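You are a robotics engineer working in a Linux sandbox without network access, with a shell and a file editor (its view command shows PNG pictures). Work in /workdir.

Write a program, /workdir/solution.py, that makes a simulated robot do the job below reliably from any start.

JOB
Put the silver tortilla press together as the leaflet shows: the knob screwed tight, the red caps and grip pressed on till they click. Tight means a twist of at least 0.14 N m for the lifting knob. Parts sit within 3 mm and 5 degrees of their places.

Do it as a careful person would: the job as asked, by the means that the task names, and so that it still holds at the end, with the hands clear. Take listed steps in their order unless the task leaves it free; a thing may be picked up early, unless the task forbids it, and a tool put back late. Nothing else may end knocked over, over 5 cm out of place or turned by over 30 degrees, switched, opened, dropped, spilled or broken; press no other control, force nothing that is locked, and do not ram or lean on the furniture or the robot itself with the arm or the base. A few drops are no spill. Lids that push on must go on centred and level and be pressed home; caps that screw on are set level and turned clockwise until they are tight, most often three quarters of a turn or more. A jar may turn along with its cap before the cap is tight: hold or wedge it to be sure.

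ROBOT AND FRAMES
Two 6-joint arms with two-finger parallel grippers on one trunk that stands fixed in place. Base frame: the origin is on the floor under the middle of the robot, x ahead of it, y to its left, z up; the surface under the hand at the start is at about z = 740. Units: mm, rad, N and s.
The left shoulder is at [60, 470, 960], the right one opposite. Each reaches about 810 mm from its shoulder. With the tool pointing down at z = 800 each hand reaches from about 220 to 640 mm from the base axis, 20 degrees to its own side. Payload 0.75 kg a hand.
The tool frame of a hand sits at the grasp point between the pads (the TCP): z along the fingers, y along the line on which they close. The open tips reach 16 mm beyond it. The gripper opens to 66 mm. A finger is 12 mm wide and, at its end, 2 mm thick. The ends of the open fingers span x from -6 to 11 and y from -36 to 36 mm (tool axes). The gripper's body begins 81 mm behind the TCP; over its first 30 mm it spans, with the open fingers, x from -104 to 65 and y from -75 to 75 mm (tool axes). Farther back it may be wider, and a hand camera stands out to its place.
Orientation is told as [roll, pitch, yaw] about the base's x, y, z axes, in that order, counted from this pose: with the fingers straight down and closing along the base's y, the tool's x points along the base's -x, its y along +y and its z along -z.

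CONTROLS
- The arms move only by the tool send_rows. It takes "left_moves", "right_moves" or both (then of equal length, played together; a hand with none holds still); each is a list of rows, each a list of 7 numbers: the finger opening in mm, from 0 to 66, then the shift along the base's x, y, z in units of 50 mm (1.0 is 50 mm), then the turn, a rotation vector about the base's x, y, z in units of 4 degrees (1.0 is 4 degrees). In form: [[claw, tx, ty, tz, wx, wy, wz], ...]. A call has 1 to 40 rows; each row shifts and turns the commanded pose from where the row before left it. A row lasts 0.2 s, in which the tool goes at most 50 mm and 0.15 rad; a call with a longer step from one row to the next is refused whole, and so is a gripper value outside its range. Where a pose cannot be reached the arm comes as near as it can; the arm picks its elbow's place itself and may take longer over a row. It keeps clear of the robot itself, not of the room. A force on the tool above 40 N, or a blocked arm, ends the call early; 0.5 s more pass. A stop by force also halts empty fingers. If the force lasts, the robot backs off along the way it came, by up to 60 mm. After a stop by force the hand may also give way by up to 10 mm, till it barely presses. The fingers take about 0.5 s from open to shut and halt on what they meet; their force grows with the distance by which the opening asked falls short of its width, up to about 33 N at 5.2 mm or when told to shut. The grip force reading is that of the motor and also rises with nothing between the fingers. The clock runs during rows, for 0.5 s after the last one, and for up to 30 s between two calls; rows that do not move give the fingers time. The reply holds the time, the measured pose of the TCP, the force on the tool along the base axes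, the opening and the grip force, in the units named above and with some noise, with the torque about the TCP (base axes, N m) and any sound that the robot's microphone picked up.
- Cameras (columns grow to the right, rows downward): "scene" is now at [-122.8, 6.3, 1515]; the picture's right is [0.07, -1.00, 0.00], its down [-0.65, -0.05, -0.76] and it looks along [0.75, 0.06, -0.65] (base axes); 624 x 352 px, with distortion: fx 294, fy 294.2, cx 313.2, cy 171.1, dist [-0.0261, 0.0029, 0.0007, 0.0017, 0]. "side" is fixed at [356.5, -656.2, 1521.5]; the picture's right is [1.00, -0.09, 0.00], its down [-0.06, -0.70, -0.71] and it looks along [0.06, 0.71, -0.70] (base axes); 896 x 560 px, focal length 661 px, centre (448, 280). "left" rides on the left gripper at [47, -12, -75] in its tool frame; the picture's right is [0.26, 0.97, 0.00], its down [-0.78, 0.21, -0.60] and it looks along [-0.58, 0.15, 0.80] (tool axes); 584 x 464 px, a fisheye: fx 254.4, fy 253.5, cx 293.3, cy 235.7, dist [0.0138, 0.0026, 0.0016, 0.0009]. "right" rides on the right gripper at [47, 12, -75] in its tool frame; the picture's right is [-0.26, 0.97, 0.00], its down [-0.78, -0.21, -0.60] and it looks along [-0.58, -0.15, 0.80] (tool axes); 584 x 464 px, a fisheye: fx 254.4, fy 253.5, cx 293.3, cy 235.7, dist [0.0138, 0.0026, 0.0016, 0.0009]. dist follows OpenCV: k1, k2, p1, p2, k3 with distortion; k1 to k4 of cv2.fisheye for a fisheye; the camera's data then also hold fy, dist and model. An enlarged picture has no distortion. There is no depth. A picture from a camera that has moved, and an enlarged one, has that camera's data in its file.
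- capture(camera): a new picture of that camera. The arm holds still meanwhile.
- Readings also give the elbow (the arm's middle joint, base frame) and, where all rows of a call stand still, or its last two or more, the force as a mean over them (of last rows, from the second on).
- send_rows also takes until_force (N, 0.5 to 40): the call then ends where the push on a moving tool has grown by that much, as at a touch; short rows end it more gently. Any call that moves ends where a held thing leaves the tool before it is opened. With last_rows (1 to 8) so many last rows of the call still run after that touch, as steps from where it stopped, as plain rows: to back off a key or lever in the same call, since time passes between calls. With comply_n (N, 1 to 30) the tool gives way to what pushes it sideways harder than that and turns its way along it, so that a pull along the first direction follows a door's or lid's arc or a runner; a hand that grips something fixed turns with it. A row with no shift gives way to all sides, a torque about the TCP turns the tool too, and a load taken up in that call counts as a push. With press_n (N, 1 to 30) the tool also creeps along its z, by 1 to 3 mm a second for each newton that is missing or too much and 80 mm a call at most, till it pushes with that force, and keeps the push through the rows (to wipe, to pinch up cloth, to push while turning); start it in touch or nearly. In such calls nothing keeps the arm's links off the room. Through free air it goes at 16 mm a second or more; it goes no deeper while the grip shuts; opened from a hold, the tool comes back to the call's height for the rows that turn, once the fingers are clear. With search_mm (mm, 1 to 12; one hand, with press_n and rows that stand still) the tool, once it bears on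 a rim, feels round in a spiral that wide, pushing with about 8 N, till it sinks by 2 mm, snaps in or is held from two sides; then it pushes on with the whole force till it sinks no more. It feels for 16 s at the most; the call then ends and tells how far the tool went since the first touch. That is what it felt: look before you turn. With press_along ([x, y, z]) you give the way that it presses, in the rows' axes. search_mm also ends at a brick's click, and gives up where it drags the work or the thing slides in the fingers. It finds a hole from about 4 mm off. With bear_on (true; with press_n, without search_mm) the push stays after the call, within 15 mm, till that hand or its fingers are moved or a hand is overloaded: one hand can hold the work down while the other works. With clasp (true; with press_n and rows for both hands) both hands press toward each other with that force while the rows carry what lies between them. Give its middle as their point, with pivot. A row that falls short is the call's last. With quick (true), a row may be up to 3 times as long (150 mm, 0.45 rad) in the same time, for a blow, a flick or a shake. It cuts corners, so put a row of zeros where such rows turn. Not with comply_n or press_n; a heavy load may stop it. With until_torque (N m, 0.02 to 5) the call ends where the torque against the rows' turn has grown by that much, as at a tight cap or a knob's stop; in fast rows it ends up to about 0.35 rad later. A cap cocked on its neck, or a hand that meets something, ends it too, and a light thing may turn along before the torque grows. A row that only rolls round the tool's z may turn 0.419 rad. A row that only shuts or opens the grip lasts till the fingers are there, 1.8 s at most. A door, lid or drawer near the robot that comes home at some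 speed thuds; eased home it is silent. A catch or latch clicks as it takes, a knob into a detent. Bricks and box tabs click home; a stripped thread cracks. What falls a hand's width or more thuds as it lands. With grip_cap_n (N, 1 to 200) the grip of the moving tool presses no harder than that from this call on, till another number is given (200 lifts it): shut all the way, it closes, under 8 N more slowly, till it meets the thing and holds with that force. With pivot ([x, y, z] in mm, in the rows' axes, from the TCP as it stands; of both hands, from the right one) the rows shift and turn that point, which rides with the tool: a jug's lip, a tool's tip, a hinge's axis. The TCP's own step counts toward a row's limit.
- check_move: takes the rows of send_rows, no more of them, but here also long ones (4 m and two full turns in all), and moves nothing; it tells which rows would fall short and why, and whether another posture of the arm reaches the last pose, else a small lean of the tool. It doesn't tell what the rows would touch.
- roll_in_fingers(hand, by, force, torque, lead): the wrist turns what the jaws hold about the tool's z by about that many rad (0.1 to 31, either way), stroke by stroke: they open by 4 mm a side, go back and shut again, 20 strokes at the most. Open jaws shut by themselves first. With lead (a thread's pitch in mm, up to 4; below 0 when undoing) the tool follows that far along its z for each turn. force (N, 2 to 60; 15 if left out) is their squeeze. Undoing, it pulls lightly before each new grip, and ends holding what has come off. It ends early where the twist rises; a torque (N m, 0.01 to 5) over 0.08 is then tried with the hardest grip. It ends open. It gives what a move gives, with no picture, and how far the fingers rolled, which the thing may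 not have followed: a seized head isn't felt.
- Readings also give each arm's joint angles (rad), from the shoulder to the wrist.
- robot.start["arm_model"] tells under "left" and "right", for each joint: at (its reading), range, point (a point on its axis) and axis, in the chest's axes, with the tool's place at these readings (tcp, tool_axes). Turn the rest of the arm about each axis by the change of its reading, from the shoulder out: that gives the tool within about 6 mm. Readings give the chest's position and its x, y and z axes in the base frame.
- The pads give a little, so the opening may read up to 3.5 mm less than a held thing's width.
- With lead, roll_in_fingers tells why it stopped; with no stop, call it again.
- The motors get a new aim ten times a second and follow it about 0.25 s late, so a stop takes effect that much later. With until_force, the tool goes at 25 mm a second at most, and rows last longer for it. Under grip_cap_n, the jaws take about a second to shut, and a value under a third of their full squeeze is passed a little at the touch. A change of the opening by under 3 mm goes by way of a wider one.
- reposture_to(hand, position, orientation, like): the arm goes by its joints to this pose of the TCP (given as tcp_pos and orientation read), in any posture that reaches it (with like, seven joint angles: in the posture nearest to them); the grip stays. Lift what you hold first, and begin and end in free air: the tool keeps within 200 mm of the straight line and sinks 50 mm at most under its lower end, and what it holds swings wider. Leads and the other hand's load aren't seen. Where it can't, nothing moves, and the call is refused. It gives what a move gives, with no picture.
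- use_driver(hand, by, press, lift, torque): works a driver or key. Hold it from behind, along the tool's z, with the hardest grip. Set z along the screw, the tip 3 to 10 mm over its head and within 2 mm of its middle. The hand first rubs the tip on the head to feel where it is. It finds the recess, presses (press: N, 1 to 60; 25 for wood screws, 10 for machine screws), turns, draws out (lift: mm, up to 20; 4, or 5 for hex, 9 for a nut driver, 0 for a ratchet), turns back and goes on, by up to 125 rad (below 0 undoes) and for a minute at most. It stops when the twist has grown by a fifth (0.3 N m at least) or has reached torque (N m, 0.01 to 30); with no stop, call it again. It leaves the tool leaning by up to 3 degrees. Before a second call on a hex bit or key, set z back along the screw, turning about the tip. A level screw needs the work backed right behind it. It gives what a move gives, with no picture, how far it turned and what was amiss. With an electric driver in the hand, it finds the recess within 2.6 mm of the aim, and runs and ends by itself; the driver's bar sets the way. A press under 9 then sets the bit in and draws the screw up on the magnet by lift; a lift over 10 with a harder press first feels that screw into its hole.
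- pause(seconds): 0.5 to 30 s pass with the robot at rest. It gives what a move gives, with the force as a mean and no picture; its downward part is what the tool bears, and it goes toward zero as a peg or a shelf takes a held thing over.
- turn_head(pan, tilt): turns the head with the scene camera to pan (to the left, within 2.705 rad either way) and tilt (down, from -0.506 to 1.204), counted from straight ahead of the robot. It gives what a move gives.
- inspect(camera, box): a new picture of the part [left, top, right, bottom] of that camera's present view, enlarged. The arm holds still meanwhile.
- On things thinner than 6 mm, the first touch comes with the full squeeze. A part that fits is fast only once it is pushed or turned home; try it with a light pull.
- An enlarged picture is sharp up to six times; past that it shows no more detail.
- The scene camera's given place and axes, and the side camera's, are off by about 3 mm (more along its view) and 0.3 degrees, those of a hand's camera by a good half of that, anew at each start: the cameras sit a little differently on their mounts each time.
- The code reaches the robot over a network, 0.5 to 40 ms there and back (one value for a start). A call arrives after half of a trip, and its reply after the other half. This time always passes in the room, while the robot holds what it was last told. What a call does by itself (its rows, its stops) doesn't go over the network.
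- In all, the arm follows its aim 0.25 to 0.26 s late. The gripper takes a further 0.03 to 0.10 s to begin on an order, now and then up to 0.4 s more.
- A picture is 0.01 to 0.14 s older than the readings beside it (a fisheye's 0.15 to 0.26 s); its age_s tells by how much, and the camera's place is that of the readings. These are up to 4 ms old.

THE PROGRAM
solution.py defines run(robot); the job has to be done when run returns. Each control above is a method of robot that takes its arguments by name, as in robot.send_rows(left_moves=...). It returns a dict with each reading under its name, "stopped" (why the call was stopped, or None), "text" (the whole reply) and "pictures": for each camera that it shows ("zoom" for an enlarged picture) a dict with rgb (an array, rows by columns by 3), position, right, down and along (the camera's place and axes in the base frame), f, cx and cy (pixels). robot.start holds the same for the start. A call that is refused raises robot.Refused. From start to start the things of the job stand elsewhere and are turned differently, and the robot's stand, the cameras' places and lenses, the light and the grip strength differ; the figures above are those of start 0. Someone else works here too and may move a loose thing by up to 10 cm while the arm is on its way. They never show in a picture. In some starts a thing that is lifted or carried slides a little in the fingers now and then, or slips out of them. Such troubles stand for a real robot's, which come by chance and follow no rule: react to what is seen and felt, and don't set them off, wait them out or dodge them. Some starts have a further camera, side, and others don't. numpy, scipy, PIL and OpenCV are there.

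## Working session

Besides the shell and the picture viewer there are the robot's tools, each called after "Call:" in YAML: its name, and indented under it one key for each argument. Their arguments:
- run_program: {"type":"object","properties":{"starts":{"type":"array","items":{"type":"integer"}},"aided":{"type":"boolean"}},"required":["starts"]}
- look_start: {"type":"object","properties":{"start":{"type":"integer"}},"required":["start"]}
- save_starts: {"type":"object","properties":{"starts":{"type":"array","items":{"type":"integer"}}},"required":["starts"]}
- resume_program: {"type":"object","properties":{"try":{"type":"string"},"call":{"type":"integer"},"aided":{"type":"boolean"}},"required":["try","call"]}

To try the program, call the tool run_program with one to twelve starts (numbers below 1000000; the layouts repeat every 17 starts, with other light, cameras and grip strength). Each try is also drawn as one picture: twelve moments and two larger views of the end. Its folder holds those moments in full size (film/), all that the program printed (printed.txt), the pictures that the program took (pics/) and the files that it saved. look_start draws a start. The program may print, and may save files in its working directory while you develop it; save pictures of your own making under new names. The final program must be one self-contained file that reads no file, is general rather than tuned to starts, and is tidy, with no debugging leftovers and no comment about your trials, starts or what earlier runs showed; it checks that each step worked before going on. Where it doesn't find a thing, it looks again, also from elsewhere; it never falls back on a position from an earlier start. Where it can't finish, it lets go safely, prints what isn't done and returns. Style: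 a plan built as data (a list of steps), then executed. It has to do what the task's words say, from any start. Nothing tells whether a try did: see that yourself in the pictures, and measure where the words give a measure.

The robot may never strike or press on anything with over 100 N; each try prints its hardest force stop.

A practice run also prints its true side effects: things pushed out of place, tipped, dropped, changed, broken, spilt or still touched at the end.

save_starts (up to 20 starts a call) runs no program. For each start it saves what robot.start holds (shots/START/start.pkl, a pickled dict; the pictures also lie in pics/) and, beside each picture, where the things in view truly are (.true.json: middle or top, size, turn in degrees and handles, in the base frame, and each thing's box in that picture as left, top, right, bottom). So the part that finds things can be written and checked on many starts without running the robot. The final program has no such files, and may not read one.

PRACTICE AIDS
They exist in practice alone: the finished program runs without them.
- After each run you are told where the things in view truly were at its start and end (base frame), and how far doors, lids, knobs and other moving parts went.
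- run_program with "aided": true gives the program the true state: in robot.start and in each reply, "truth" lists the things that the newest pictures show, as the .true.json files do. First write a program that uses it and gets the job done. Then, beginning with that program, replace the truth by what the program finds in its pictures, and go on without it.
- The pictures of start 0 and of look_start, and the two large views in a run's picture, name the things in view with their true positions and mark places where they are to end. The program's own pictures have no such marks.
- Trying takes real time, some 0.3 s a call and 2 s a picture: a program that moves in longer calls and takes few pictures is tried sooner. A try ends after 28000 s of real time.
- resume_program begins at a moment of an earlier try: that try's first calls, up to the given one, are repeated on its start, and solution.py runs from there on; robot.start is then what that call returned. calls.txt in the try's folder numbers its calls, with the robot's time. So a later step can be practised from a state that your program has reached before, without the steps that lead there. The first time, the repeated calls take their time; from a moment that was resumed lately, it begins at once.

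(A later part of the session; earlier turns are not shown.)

View /workdir/pics/b.png

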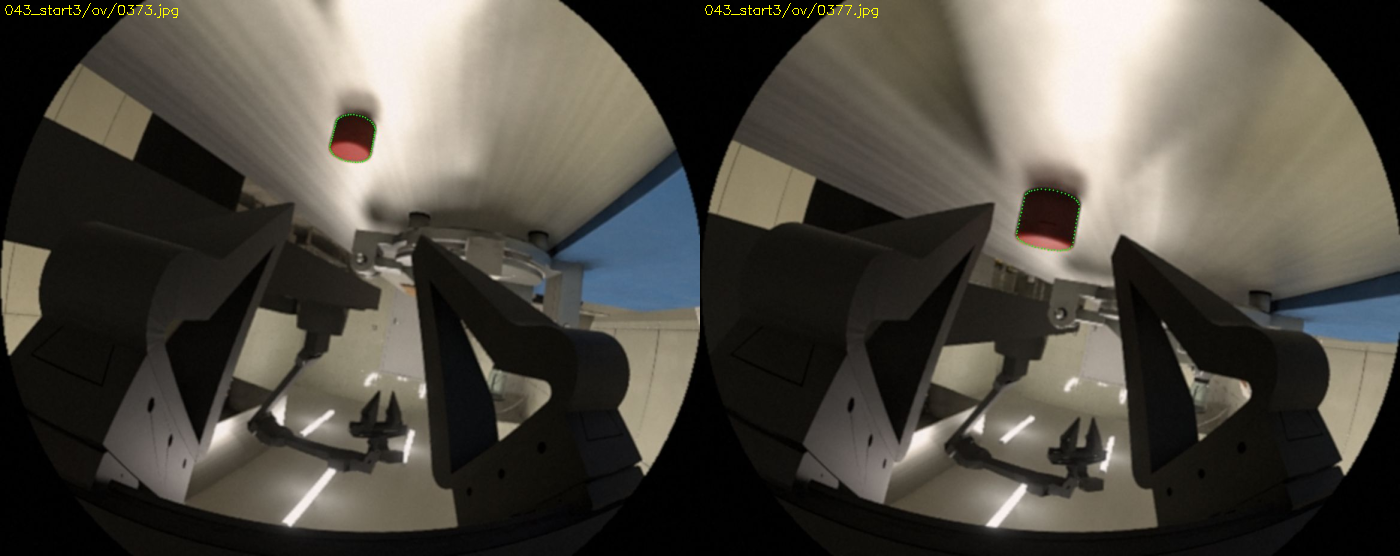

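```bash
cd /workdir; ls; ls src dev; wc -l src/*
```

```text
__pycache__
dev
old
pics
runs
shots
solution.py
src
start0
dev:
bench.py
c.py
caps.py
d2.py
fake.py
hook.py
hooks.py
jd.py
l.sh
lay
ld.py
lg.py
lib.py
lk.py
mk.sh
models.py
mont.py
pins.py
s.sh
s1.py
sb.py
sbc.py
subs.py
t4.py
t5.py
t6.py
top.py

src:
k_arm.py
k_cam.py
k_find.py
k_fit.py
k_geom.py
k_hand.py
k_haul.py
k_job.py
k_kin.py
k_kinds.py
k_look.py
k_parts.py
k_plan.py
k_room.py
k_solid.py
k_steps.py
   146 src/k_arm.py
    92 src/k_cam.py
   187 src/k_find.py
   218 src/k_fit.py
    75 src/k_geom.py
   166 src/k_hand.py
   137 src/k_haul.py
   316 src/k_job.py
    61 src/k_kin.py
    71 src/k_kinds.py
   114 src/k_look.py
    90 src/k_parts.py
   277 src/k_plan.py
   154 src/k_room.py
   161 src/k_solid.py
   495 src/k_steps.py
  2760 total
```

```bash
cd /workdir; cat src/k_arm.py src/k_hand.py src/k_job.py
```

```text
STIFFNESS = vec(150, 140, 200, 45, 100, 11) * 1e3
BAND = vec(2.5, 18.5, 5.5, 1.5, 2, 1) * 1e-3


class Arm:
    """One arm: keeps the commanded pose, and leads each joint by its friction and by what the tool is to
    exert: a force (N) and a torque about the vertical (wring, N mm)."""

    def __init__(self, robot, side, reply):
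        self.robot, self.side, self.chain = robot, side, Chain(side)
        self.claw, self.trim = 66.0, np.zeros(6)
        self.exert, self.wring = np.zeros(3), 0.0
        self.read(reply)
        self.resync()

    def rest(self, q=None):
        """Takes note that the robot aims at the posture, or else about where the arm is, as it does after a stop."""
        self.aim, self.lead, self.heading = (self.q if q is None else q) + self.trim, -self.trim, np.zeros(6)
        self.adrift = q is None

    def band(self, q):
        """How far each joint trails its aim for friction; the shoulder's grows with its load."""
        load = 3.8e-5 * (self.chain.leverage(self.chain.forward(q)) - 450) + 5e-4 * max(self.exert[2], 0)
        return BAND + vec(0, load, 0, 0, 0, 0)

    def read(self, reply):
        s = self.side
        self.reply = reply
        self.T = pose(Rotation.from_euler('xyz', reply[s + '_orientation']).as_matrix() @ DOWN, reply[s + '_tcp_pos'])
        self.q = np.delete(reply[s + '_joint angles'], 2)
        self.twist = -float(self.T[:3, 2] @ reply[s + '_wrist_torque'])
        self.width = reply[s + '_gripper_width']

    def rows(self, aims):
        """The rows that take the command through the aims."""
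        rows, T = [], self.chain.forward(self.aim + self.lead)
        for q in aims:
            self.aim, self.lead = q, np.r_[self.exert, self.wring * Z] @ self.chain.jacobian(q) / STIFFNESS
            N = self.chain.forward(q + self.lead)
            d, w = N[:3, 3] - T[:3, 3], rotvec(N[:3, :3] @ T[:3, :3].T)
            rolls = norm(d) < 0.01 and norm(np.cross(w, N[:3, 2])) < 1e-5
            n = int(max(1, np.ceil(norm(d) / 49), np.ceil(norm(w) / (0.41 if rolls else 0.147))))
            rows += [[float(self.claw), *(d / n / 50).tolist(), *(np.degrees(w) / n / 4).tolist()]] * n
            T = N
        return rows

    def send(self, rows, **options):
        self.read(self.robot.send_rows(**{self.side + '_moves': rows}, **options))
        return self.reply

    def follow(self, path, still=0, touching=False, **options):
        """Plays a path of postures, one a row; tells whether it ran to its end."""
        if self.adrift and not touching:
            self.resync()
        turned_at, heading, aims = self.q.copy(), self.heading.copy(), []
        q, aim, band = self.q, self.aim, self.band(path[-1])
        for p in path:
            moves = np.abs(p - q) > 0.9e-3
            turned_at = np.where(moves & (np.sign(p - q) != heading), q, turned_at)
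            heading = np.where(moves, np.sign(p - q), heading)
            aim = np.where(moves, p + band * heading + self.trim, aim)
            q = np.where(moves, p, q)
            aims.append(aim)
        if not self.play(aims + aims[-1:] * still, **options):
            return False
        if not touching:
            moved = (self.q - turned_at) * heading > 2.2e-3
            lag = aim - self.trim - self.q
            self.trim = np.clip(self.trim + lag - np.where(moved, band * heading, np.clip(lag, -band, band)), -0.06, 0.06)
            heading = np.where(moved | (heading == self.heading), heading, 0)
        self.heading = heading
        return True

    def play(self, aims, **options):
        rows = self.rows(aims)
        for i in range(0, len(rows), 40):
            reply = self.send(rows[i:i + 40], **options)
            if reply['stopped'] or 'out of reach' in reply['text']:
                self.rest() if reply['stopped'] else self.resync()
                return False
        return True

    def resync(self):
        """Sets the commanded pose to the measured one."""
        s, now, q = self.side, self.reply, self.chain.near(self.T, self.q)
        with suppress(self.robot.Refused):
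            self.read(self.robot.reposture_to(hand=s, position=now[s + '_tcp_pos'], orientation=now[s + '_orientation'],
                                              like=now[s + '_joint angles']))
        self.rest(q)

    def line(self, T, step=30.0, turn=0.12, start=None):
        """Postures along the straight way to a pose, or None where the arm cannot follow it."""
        q = self.q if start is None else start
        A = self.chain.forward(q)
        d, w = T[:3, 3] - A[:3, 3], rotvec(T[:3, :3] @ A[:3, :3].T)
        n, path = int(max(1, np.ceil(norm(d) / step), np.ceil(norm(w) / turn))), []
        for k in range(1, n + 1):
            q = self.chain.near(between(A, T, k / n), q)
            if q is None:
                return None
            path.append(q)
        return path

    def sweep(self, postures, step=42.0, turn=0.135):
        """Postures along the way by the joints through the given ones, eased at both ends."""
        knots = [self.q] + list(postures)
        fine = np.vstack([self.q] + [np.linspace(a, b, 13)[1:] for a, b in zip(knots, knots[1:])])
        poses = [self.chain.forward(q) for q in fine]
        cost = [max(norm(b[:3, 3] - a[:3, 3]) / step, norm(rotvec(b[:3, :3] @ a[:3, :3].T)) / turn,
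                    np.abs(p - q).max() / 0.25, 1e-6) for a, b, p, q in zip(poses, poses[1:], fine, fine[1:])]
        s = np.r_[0, np.cumsum(cost)]
        speed = np.r_[0.45, np.ones(max(0, int(np.ceil(s[-1] - 0.9)))), 0.45]
        at = np.cumsum(speed) / speed.sum() * s[-1]
        return list(np.column_stack([np.interp(at, s, fine[:, j]) for j in range(6)]))

    def settle(self, q, within=1.0, point=(0, 0, 0), tries=4):
        """Corrects the posture till a point of the tool is read within so many mm of its place.

        Small errors are made up without the shoulder, which has the most friction."""
        for _ in range(tries):
            J = self.chain.jacobian(q)
            J = np.vstack([J[:3] + np.cross(J[3:].T, self.T[:3, :3] @ point).T, 45 * J[3:]])
            e = J @ (q - self.q)
            if norm(e) < 1.2 * within:
                break
            step = q - self.q
            if abs(step[1]) < 0.008:
                J[:, 1] = 0
                step = np.linalg.solve(J.T @ J + 150 * np.eye(6), J.T @ e)
            self.follow([self.q + 0.85 * step], still=1)

    def roll(self, angle, step, **options):
        """Turns the last joint alone, clockwise as seen along the tool, to the angle."""
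        goal = np.r_[self.aim[:5], self.chain.sign * angle]
        return self.play(np.linspace(self.aim, goal, int(norm(goal - self.aim) / step) + 2)[1:], **options)

    def relax(self):
        """Stops pushing on whatever is touched."""
        self.exert, self.wring = np.zeros(3), 0.0
        self.play([self.q + self.trim] * 2)
        self.heading = np.zeros(6)

    def grip(self, claw, **options):
        self.claw = claw
        if self.send([[float(claw), 0, 0, 0, 0, 0, 0]], **options)['stopped']:
            self.rest()
class Trouble(Exception):
    """A step did not go as planned."""


class Unseen(Trouble):
    """A part does not show in the pictures where it should."""


class Hand(Arm):
    """An arm in the room: where its fingers truly are, what they hold, and how to move without touching things."""

    def __init__(self, robot, side, reply, room):
        self.wrist = Frame(np.eye(4))
        self.tool = Frame(np.eye(4), parent=self.wrist)
        self.fingers = [Frame(np.eye(4), parent=self.tool, solid=finger_solid(k)) for k in (1, -1)]
        self.palm = Frame(np.eye(4), parent=self.tool, solid=palm_solid())
        self.forearm = Frame(np.eye(4), solid=Solid(50.0).rod((0, 0, 0), Z, (-30, FOREARM + 30), 42).done())
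        self.room, self.other, self.doubt = room, None, vec(4.0, 0.05)
        super().__init__(robot, side, reply)
        self.held = self.grasp = self.way_out = None
        self.mount = self.shot()[1].T
        self.home = self.posture(pose(rot(Z * 0.9 * self.chain.sign) @ DOWN, (270, -450 * self.chain.sign, 1040)))

    def read(self, reply):
        super().read(reply)
        self.room.hear(str(reply.get('heard')))
        self.wrist.T = self.T
        elbow, _, axes, _ = self.chain.links(self.q)
        self.forearm.T = pose(axes, elbow)
        for finger, k in zip(self.fingers, (1, -1)):
            finger.T = pose(None, k * self.width / 2 * Y)

    @property
    def now(self):
        return self.tool.world

    def posture(self, T, spare=0.0):
        """The posture for a true pose of the tool, the wrist well bent; None if there is none with that much to spare."""
        T = T @ inv(self.tool.T)
        if self.chain.stretch(T) < 603 - 10 * spare:
            return next((q for q in self.chain.solve(T, 0.04 + 0.08 * spare) if q[4] > 0.2 + 0.1 * spare), None)

    def spheres(self, q, opening=None, load=None):
        """The arm, the hand and its load (points in the tool's frame) as spheres in the room."""
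        elbow, wrist, _, T = self.chain.links(q)
        finger = FINGER + (0, (self.width if opening is None else opening) / 2, 0, 0)
        local = [finger, finger * (1, -1, 1, 1), PALM, [(*self.mount[:3, 3], 15)]]
        local = np.vstack(local + ([] if load is None else [load]))
        local[:, :3] = apply(T @ self.tool.T, local[:, :3])
        return np.vstack([local, as_spheres(np.linspace(wrist, elbow, 7), 40)])

    def load(self):
        """What is held, as small spheres in the tool's frame."""
        if self.held is not None:
            return as_spheres(self.held.points(self.held.T), 1.0)

    def route(self, goal):
        """Postures by which the arm gets to the goal clear of everything, or None."""
        obstacles, other, load = self.room.obstacles(self.tool, self.other.tool), self.other.body(), self.load()

        def gap(q):
            s = self.spheres(q, max(self.width, self.claw), load)
            return min(gap_to(s, obstacles), gap_between(s, other) - 15)

        def span(a, b):
            return norm((b - a) * (600, 600, 450, 160, 220, 110))

        def free(a, b):
            s, whole = 0.0, span(a, b) + 1e-6
            while s < whole:
                q = a + (b - a) * s / whole
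                spare = gap(q) - min([margin] + [g + margin / 230 * span(q, end) for end, g in ends])
                if spare < 0:
                    return False
                s += max(12.0, spare)
            return True

        def raised(q):
            T = self.chain.forward(q)
            found = [self.chain.near(shifted(T, d), q, 0.05) for d in (55 * Z, 110 * Z, -70 * T[:3, 2])]
            return [p for p in found if p is not None] + [q + up for up in lifts]

        lifts = [vec(0, -0.16, 0, 0, 0.16, 0), vec(0, -0.32, 0.05, 0, 0.27, 0), vec(0, -0.55, 0.35, 0, 0.2, 0)]
        ways = [[]] + [[p] for q in (self.q, goal, (self.q + goal) / 2) for p in raised(q)]
        ways += [[a, *via, b] for a in raised(self.q) for b in raised(goal) for via in ([], [(a + b) / 2 + lifts[1]], [self.home])]
        ways.sort(key=lambda way: sum(map(span, [self.q] + way, way + [goal])))
        noise = np.random.default_rng(0).normal(size=(120, 2, 6)) * (0.3, 0.2, 0.3, 0.4, 0.3, 0.5) + lifts[1]
        detours = [[raised(self.q)[0], self.q + a, goal + b, raised(goal)[0]] for a, b in noise]
        for margin, tried in ((28, ways), (16, ways + detours), (7, ways + detours)):
            ends = [(q, min(gap(q), margin) - 4) for q in (self.q, goal)]
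            for way in tried:
                way = [np.clip(q, LIMITS[:, 0] + (0.05, 0.05, 0.05, 0.05, 2.0, 0.05), LIMITS[:, 1] - 0.05) for q in way]
                if all(map(free, [self.q] + way, way + [goal])):
                    return way + [goal]

    def shapes(self):
        return self.fingers + [self.palm, self.forearm]

    def body(self):
        return self.spheres(self.q, load=self.load())

    def forget(self):
        """How far the fingers lie from where they are read changes with the posture, all but their roll."""
        self.tool.T = pose(rot(rotvec(self.tool.T[:3, :3]) * (0.3, 0.3, 0.9)), 0.3 * self.tool.T[:3, 3])
        self.doubt = np.maximum(self.doubt, (4.0, 0.03))

    def carry_out(self, path, **options):
        if not self.follow(path, **options):
            raise Trouble(f'the {self.side} hand fell short ({self.reply["stopped"] or "out of reach"})')

    def travel(self, q, within):
        way = None if q is None else self.route(q)
        if way is None:
            raise Trouble(f'the {self.side} hand ' + ('cannot reach so far' if q is None else 'finds no free way'))
        self.carry_out(self.sweep(way))
        self.settle(q, within)

    def go(self, T, within=4.0):
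        """Travels to a pose by a free way."""
        self.forget()
        self.travel(self.posture(T), within)

    def go_home(self):
        if norm(self.q - self.home) > 0.15:
            self.forget()
            self.travel(self.home, 25.0)

    def straight(self, poses, step, start=None):
        """Postures along straight ways through true poses of the tool, or None."""
        path = []
        for T in poses:
            more = self.line(T @ inv(self.tool.T), step, 0.008 * step + 0.02, path[-1] if path else start)
            if more is None:
                return None
            path += more
        return path

    def slide(self, *poses, step=15.0, within=None, point=(0, 0, 0), touching=False):
        path = self.straight(poses, step)
        if path is None:
            raise Trouble(f'the {self.side} hand cannot follow a straight way')
        self.carry_out(path, still=1 if within else 0, touching=touching)
        if within:
            self.settle(path[-1], within, point)

    def pinch(self, grasp, **options):
        """Shuts the fingers and checks that they meet the part."""
        self.grasp = grasp
        self.grip(0, **options)
        if not self.feels():
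            raise Trouble(f'the {self.side} fingers shut to {self.width:.0f} mm, not {grasp.width:.0f}')

    def feels(self):
        return -5.0 < self.width - self.grasp.width < 3.5

    def let_go(self, distance=45.0):
        """Opens the fingers and draws them off what they pinched."""
        self.relax()
        self.grip(min(66, self.grasp.width + 14))
        self.held = self.grasp = self.way_out = None
        self.slide(back(self.now, distance))

    def shot(self):
        """A picture of the hand's camera, with its frame."""
        view = View(self.robot.capture(camera=self.side)['pictures'][self.side])
        return view, Frame(inv(self.T) @ view.T, parent=self.tool)
def approach(hand, hold, place, sights):
    """Brings the open fingers to a part, looking twice on the way. place() is the part's pose as then known."""
    hand.claw, before = hold.opening, back(place() @ hold.T, 50)
    higher = shifted(before, 40 * Z * (1.2 + before[2, 2]))
    hand.go(higher if sights[0].parent is None and hand.posture(higher, 0.5) is not None else before)
    look([hand], sights, LOST)
    hand.way_out = -45 * hand.now[:3, 2]
    hand.slide(back(place() @ hold.T, 22), within=1.5)
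    look([hand], sights)
    hand.slide(place() @ hold.T, step=10.0, within=1.0)


def take(hand, part, hold):
    """Goes to a part and pinches it."""
    approach(hand, hold, lambda: part.world, [part])
    hand.pinch(hold.grasp)


def straighten(hand, part, hold):
    """Shuts the fingers where the lever or its grip belongs, which swings the lever to the middle."""
    base, lever = part.root, part if part.kind is LEVER else part.parent
    approach(hand, hold, lambda: base.world @ part.seat.on_base, [base])
    hand.pinch(hold.grasp)
    lever.T = lever.seat.T


def own(hand, part, hold):
    """From now on the pinched part goes with the hand."""
    part.attach(hand.tool, inv(hold.grasp.T))
    hand.held, part.seat = part, None


def draw(hand, poses, force):
    """Slides the held part through poses of its own, leading with the force that this takes."""
    tools = [T @ inv(hand.held.T) for T in poses]
    hand.exert = hand.exert * Z + force * unit((tools[-1] - hand.now)[:3, 3] * (1, 1, 0))
    hand.slide(*tools, step=12.0, touching=True)


def release(hand, T):
    """Leaves the held part loose, where it rests at about T."""
    part = hand.held
    part.attach(None, T)
    hand.let_go()
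    look([hand], [part], LOST)


def pick(hand, part, hold):
    lift = lift_of(part)
    hand.other.go_home()
    take(hand, part, hold)
    own(hand, part, hold)
    if hold.drag is not None:
        draw(hand, [hold.drag @ hold.turn], 0.4 * part.kind.weight)
    hand.exert, hand.way_out = part.kind.weight * Z, None
    hand.slide(shifted(hand.now, lift), step=10.0, within=4.0)
    look([hand], [part])


def put(hand, T):
    """Sets the held part down at T."""
    def tool(height):
        return shifted(T, height * Z) @ inv(hand.held.T)

    hand.go(tool(45))
    with suppress(Unseen):
        look([hand], [hand.held])
    hand.slide(tool(10), step=12.0, within=2.0)
    hand.slide(tool(-8), step=4.0, touching=True)
    release(hand, T)


class Job:
    """The hands, the parts, and the moving of parts about the bench."""

    def __init__(self, robot):
        self.robot, self.room = robot, Room()
        self.hands = [Hand(robot, side, robot.start, self.room) for side in ('left', 'right')]
        self.hands[0].other, self.hands[1].other = self.hands[::-1]
        self.head = Head(robot, self.room)
        self.room.parts = [Part(kind) for kind in (BASE, UPPER, LOWER, LEVER, PIN, PIN, GRIP, KNOB, CAP, CAP)]
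        self.base, self.upper = self.room.parts[:2]
        self.base.seat, self.station, self.attempt = BASE_SEAT, None, 0

    def seated(self, seat):
        return next((part for part in self.room.parts if part.seat is seat), None)

    def loose(self):
        return [part for part in self.room.parts if part.seat is None and part.parent is None]

    def obstacles(self, *without):
        return self.room.obstacles(*without, *(hand.tool for hand in self.hands))

    def fixtures(self):
        """The obstacles that cannot be moved aside."""
        return self.obstacles(self.base, *(p for p in self.loose() if not self.room.in_holder(p.kind, p.T)))

    def zone(self):
        """The patch of the bench that is kept free for building."""
        return [shadow(apply(self.base.T if self.station is None else self.station, WORKSPACE))]

    def go_home(self):
        for hand in sorted(self.hands, key=lambda h: -h.now[2, 3]):
            hand.go_home()

    def survey(self):
        """Finds the base and all loose parts; what the head misses from three bearings, the hands look for."""
        self.go_home()
        missing, seen = [self.base] + self.loose(), False
        for pan in (0.15, -0.2, 0.5):
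            if missing and self.head.overlook(pan):
                seen = True
                for part in missing:
                    self.head.locate(part)
                missing = [part for part in missing if not part.found]
        if not seen:
            raise Trouble('the parts board is not in sight')
        for hand, x, y in [(h, x, -h.chain.sign * y) for h in self.hands for y in (80, 330) for x in (330, 520)]:
            if missing:
                missing = self.search(hand, vec(x, y, TABLE), missing)
        self.go_home()
        if missing:
            raise Trouble(f'the {missing[0].name} is nowhere to be seen')

    def search(self, hand, spot, parts):
        """Looks for parts with a hand's camera from high above a spot; gives those that it does not see."""
        T = lookout(hand, spot, Z, hand.other.spheres(hand.other.home), 200)
        if T is None:
            return parts
        hand.other.go_home()
        hand.go(T, 20.0)
        hand.read(self.robot.pause(seconds=0.5))
        view = true_view(hand.shot())
        for part in parts:
            for T in candidates([view], self.room, part)[:4]:
                best = examine(view, self.room, part, T, hand.shapes())
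                if best.score > 0.8 * part.kind.score and not part.found:
                    part.T, part.found = best.T, True
        return [part for part in parts if not part.found]

    def glance(self, part):
        """Has the nearer hand look at a part from above; tells whether it could."""
        hand = min(self.hands, key=lambda h: norm(h.chain.shoulder - part.middle))
        hand.other.go_home()
        T = lookout(hand, part.middle, Z, hand.other.body(), 50 + 0.7 * part.solid.radius)
        if T is not None:
            hand.go(T, 10.0)
            look([hand], [part], LOST)
        return T is not None

    def look_over(self, *parts):
        """Has both hands look at the press, each from its own side, and at some of its parts."""
        self.go_home()
        eyes, spot = [], apply(self.base.T, 40 * Z)
        for hand in self.hands:
            T = lookout(hand, spot, Z - 0.7 * hand.chain.sign * Y, hand.other.body(), 130)
            if T is not None:
                hand.go(T, 10.0)
                eyes.append(hand)
        if not eyes:
            raise Trouble('no hand can look at the press')
        look(eyes, [self.base, *parts], LOST)

    def confirm(self, part):
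        """Looks again for a part that should be in its seat; if the press shows without it, it counts as loose."""
        try:
            self.look_over(part)
        except Unseen:
            if self.base.score > 0.6 * BASE.score and part.score < 0.4 * part.kind.score:
                part.attach(None)
                part.seat, part.fast, part.seen_close = None, False, False
            raise

    def goals(self, seat):
        """The holds that can put a part into its seat."""
        base = self.base.T if self.station is None else self.station
        for spare in (1.0, 0.4):
            found = seat_holds(self.hands, seat, base, self.fixtures(), spare)
            if found:
                break
        return found

    def small(self, but):
        return [p for p in self.loose() if p.kind.round and p not in but and not self.room.in_holder(p.kind, p.T)]

    def picks(self, part, zone, busy=()):
        """The holds that lift a part, once the small parts in its way are moved aside and it is slid within reach."""
        for attempt in range(6):
            found = picks_of(self.hands, part, self.obstacles())
            if found:
                return found
            small = self.small([part, *busy])
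            bare = self.obstacles(*small)
            blocked = picks_of(self.hands, part, bare)
            slide = None if blocked else cheapest(slides_of(self.hands, part, self.obstacles()).values())
            if slide is not None:
                slide.hand.other.go_home()
                take(slide.hand, part, slide)
                own(slide.hand, part, slide)
                draw(slide.hand, [slide.drag], 0.4 * part.kind.weight)
                release(slide.hand, pose(part.world[:3, :3], (*part.world[:2, 3], slide.drag[2, 3])))
                continue
            hold = cheapest((blocked or slides_of(self.hands, part, bare)).values())
            if hold is not None:
                low = hold.spheres[hold.spheres[:, 2] - hold.spheres[:, 3] < 780, :3]
                lane = [shadow(low, part.points(), part.points(hold.drag))]
                blocker = min(small, key=lambda p: apart(lane, p.points()))
                self.park(blocker, zone + lane + [shadow(blocker.points())], [part, *busy])
            elif attempt > 1 or not self.glance(part):
                break
        raise Trouble(f'no hand can pick up the {part.name}')

    def hop(self, part, picks, goals, zone):
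        plan = next_hop(self.room, part, picks, goals, zone)
        if plan is None:
            return False
        hold, T, there = plan
        pick(hold.hand, part, hold)
        put(hold.hand, T @ there.turn)
        return True

    def next_seat(self, kind):
        return next(seat for seat in SEATS if seat.kind is kind and self.seated(seat) is None)

    def park(self, part, zone, busy=(), ready=False):
        """Moves a part out of a zone, if possible to where it can be picked up for its seat without more ado.

        ready: it has to lie so, even if it is out of the zone already."""
        goals = None
        for _ in range(5):
            clear = self.room.in_holder(part.kind, part.T) or outside(zone, part.kind, part.T)
            if clear and not ready:
                return
            goals = goals or self.goals(self.next_seat(part.kind))
            picks = self.picks(part, zone, busy)
            if clear and (not goals or any(key in goals and picks[key].drag is None for key in picks)):
                return
            if not self.hop(part, picks, goals, zone):
                if clear:
                    return
                if not self.hop(part, picks, {}, zone):
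                    break
        raise Trouble(f'there is no place to set the {part.name} aside')

    def clear(self, zone, but=None):
        """Moves all parts out of a zone, but for those that stand in their holders."""
        for part in sorted(self.loose(), key=lambda p: (p.kind.weight, p.middle[0])):
            if part is not but:
                self.park(part, zone)

    def fetch(self, seat):
        """Picks up a part for a seat, by way of other hands and grasps if need be; gives the hold for the seat."""
        self.clear(self.zone())
        goals = self.goals(seat)
        if not goals:
            raise Trouble(f'no hand can put the {seat.kind.name} in its place')
        shoulder = cheapest(goals.values()).hand.chain.shoulder
        part = min((p for p in self.loose() if p.kind is seat.kind),
                   key=lambda p: norm(p.middle - shoulder) + 300 * (p.kind is CAP) * (1 - p.T[2, 2]))
        for _ in range(5):
            picks = self.picks(part, self.zone())
            key = min((k for k in picks if k in goals), key=lambda k: picks[k].cost + goals[k].cost, default=None)
            if key is not None:
                pick(key[0], part, picks[key])
                return goals[key]
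            if not self.hop(part, picks, goals, []):
                break
        raise Trouble(f'the {part.name} cannot be grasped the way that its place needs')

    def put_away(self, hand):
        """Sets a held part down on a free spot, or else where it is."""
        part, key = hand.held, (hand, hand.grasp)
        obstacles = self.obstacles()
        for zone in (self.zone(), []):
            for T in rests(self.room, part, [hand], zone, 6):
                hold = best_hold(*key, part.kind, T, 45 * Z, obstacles, reach=LAY_REACH)
                if hold is not None:
                    return put(hand, T @ hold.turn)
        raise Trouble(f'there is no place to put the {part.name} down')

    def lower(self, hand):
        """Lowers a held part straight down till it or the hand meets something, and lets it go."""
        body, obstacles, part = hand.body(), self.obstacles(), hand.held
        drop = next(d for d in range(0, 600, 3) if gap_to(body - (0, 0, d, 0), obstacles) < -3)
        with suppress(Trouble):
            hand.slide(shifted(hand.now, -drop * Z), step=6.0, touching=True)
        part.attach(None)
        part.seen_close = False
        hand.let_go()

    def free_hand(self, hand):
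        """Gets a hand out of whatever it was doing."""
        part = hand.held
        if part is not None and (part is self.base or not hand.feels() or part.seat is not None):
            part.attach(None) if part.seat in (None, BASE_SEAT) else part.attach(self.seated(part.seat.on), part.seat.T)
            part.seen_close, hand.held = False, None
        if hand.held is None and hand.grasp is not None:
            hand.let_go()
        elif hand.way_out is not None:
            way_out, hand.way_out = hand.way_out, None
            hand.slide(shifted(hand.now, way_out), step=6.0, touching=True)

    def recover(self):
        """After trouble, leaves the hands empty and clear."""
        for hand in sorted(self.hands, key=lambda h: h.held is not None):
            hand.exert, hand.wring = hand.exert * Z, 0.0
            with suppress(Trouble, self.robot.Refused):
                self.free_hand(hand)
        for hand in sorted(self.hands, key=lambda h: h.held is not None):
            for rid in (self.put_away, self.put_away, self.put_away, self.lower, self.lower):
                with suppress(Trouble, self.robot.Refused):
                    if hand.grasp is not None:
                        self.free_hand(hand)
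                    if hand.held is not None:
                        rid(hand)
                    hand.go_home()
```

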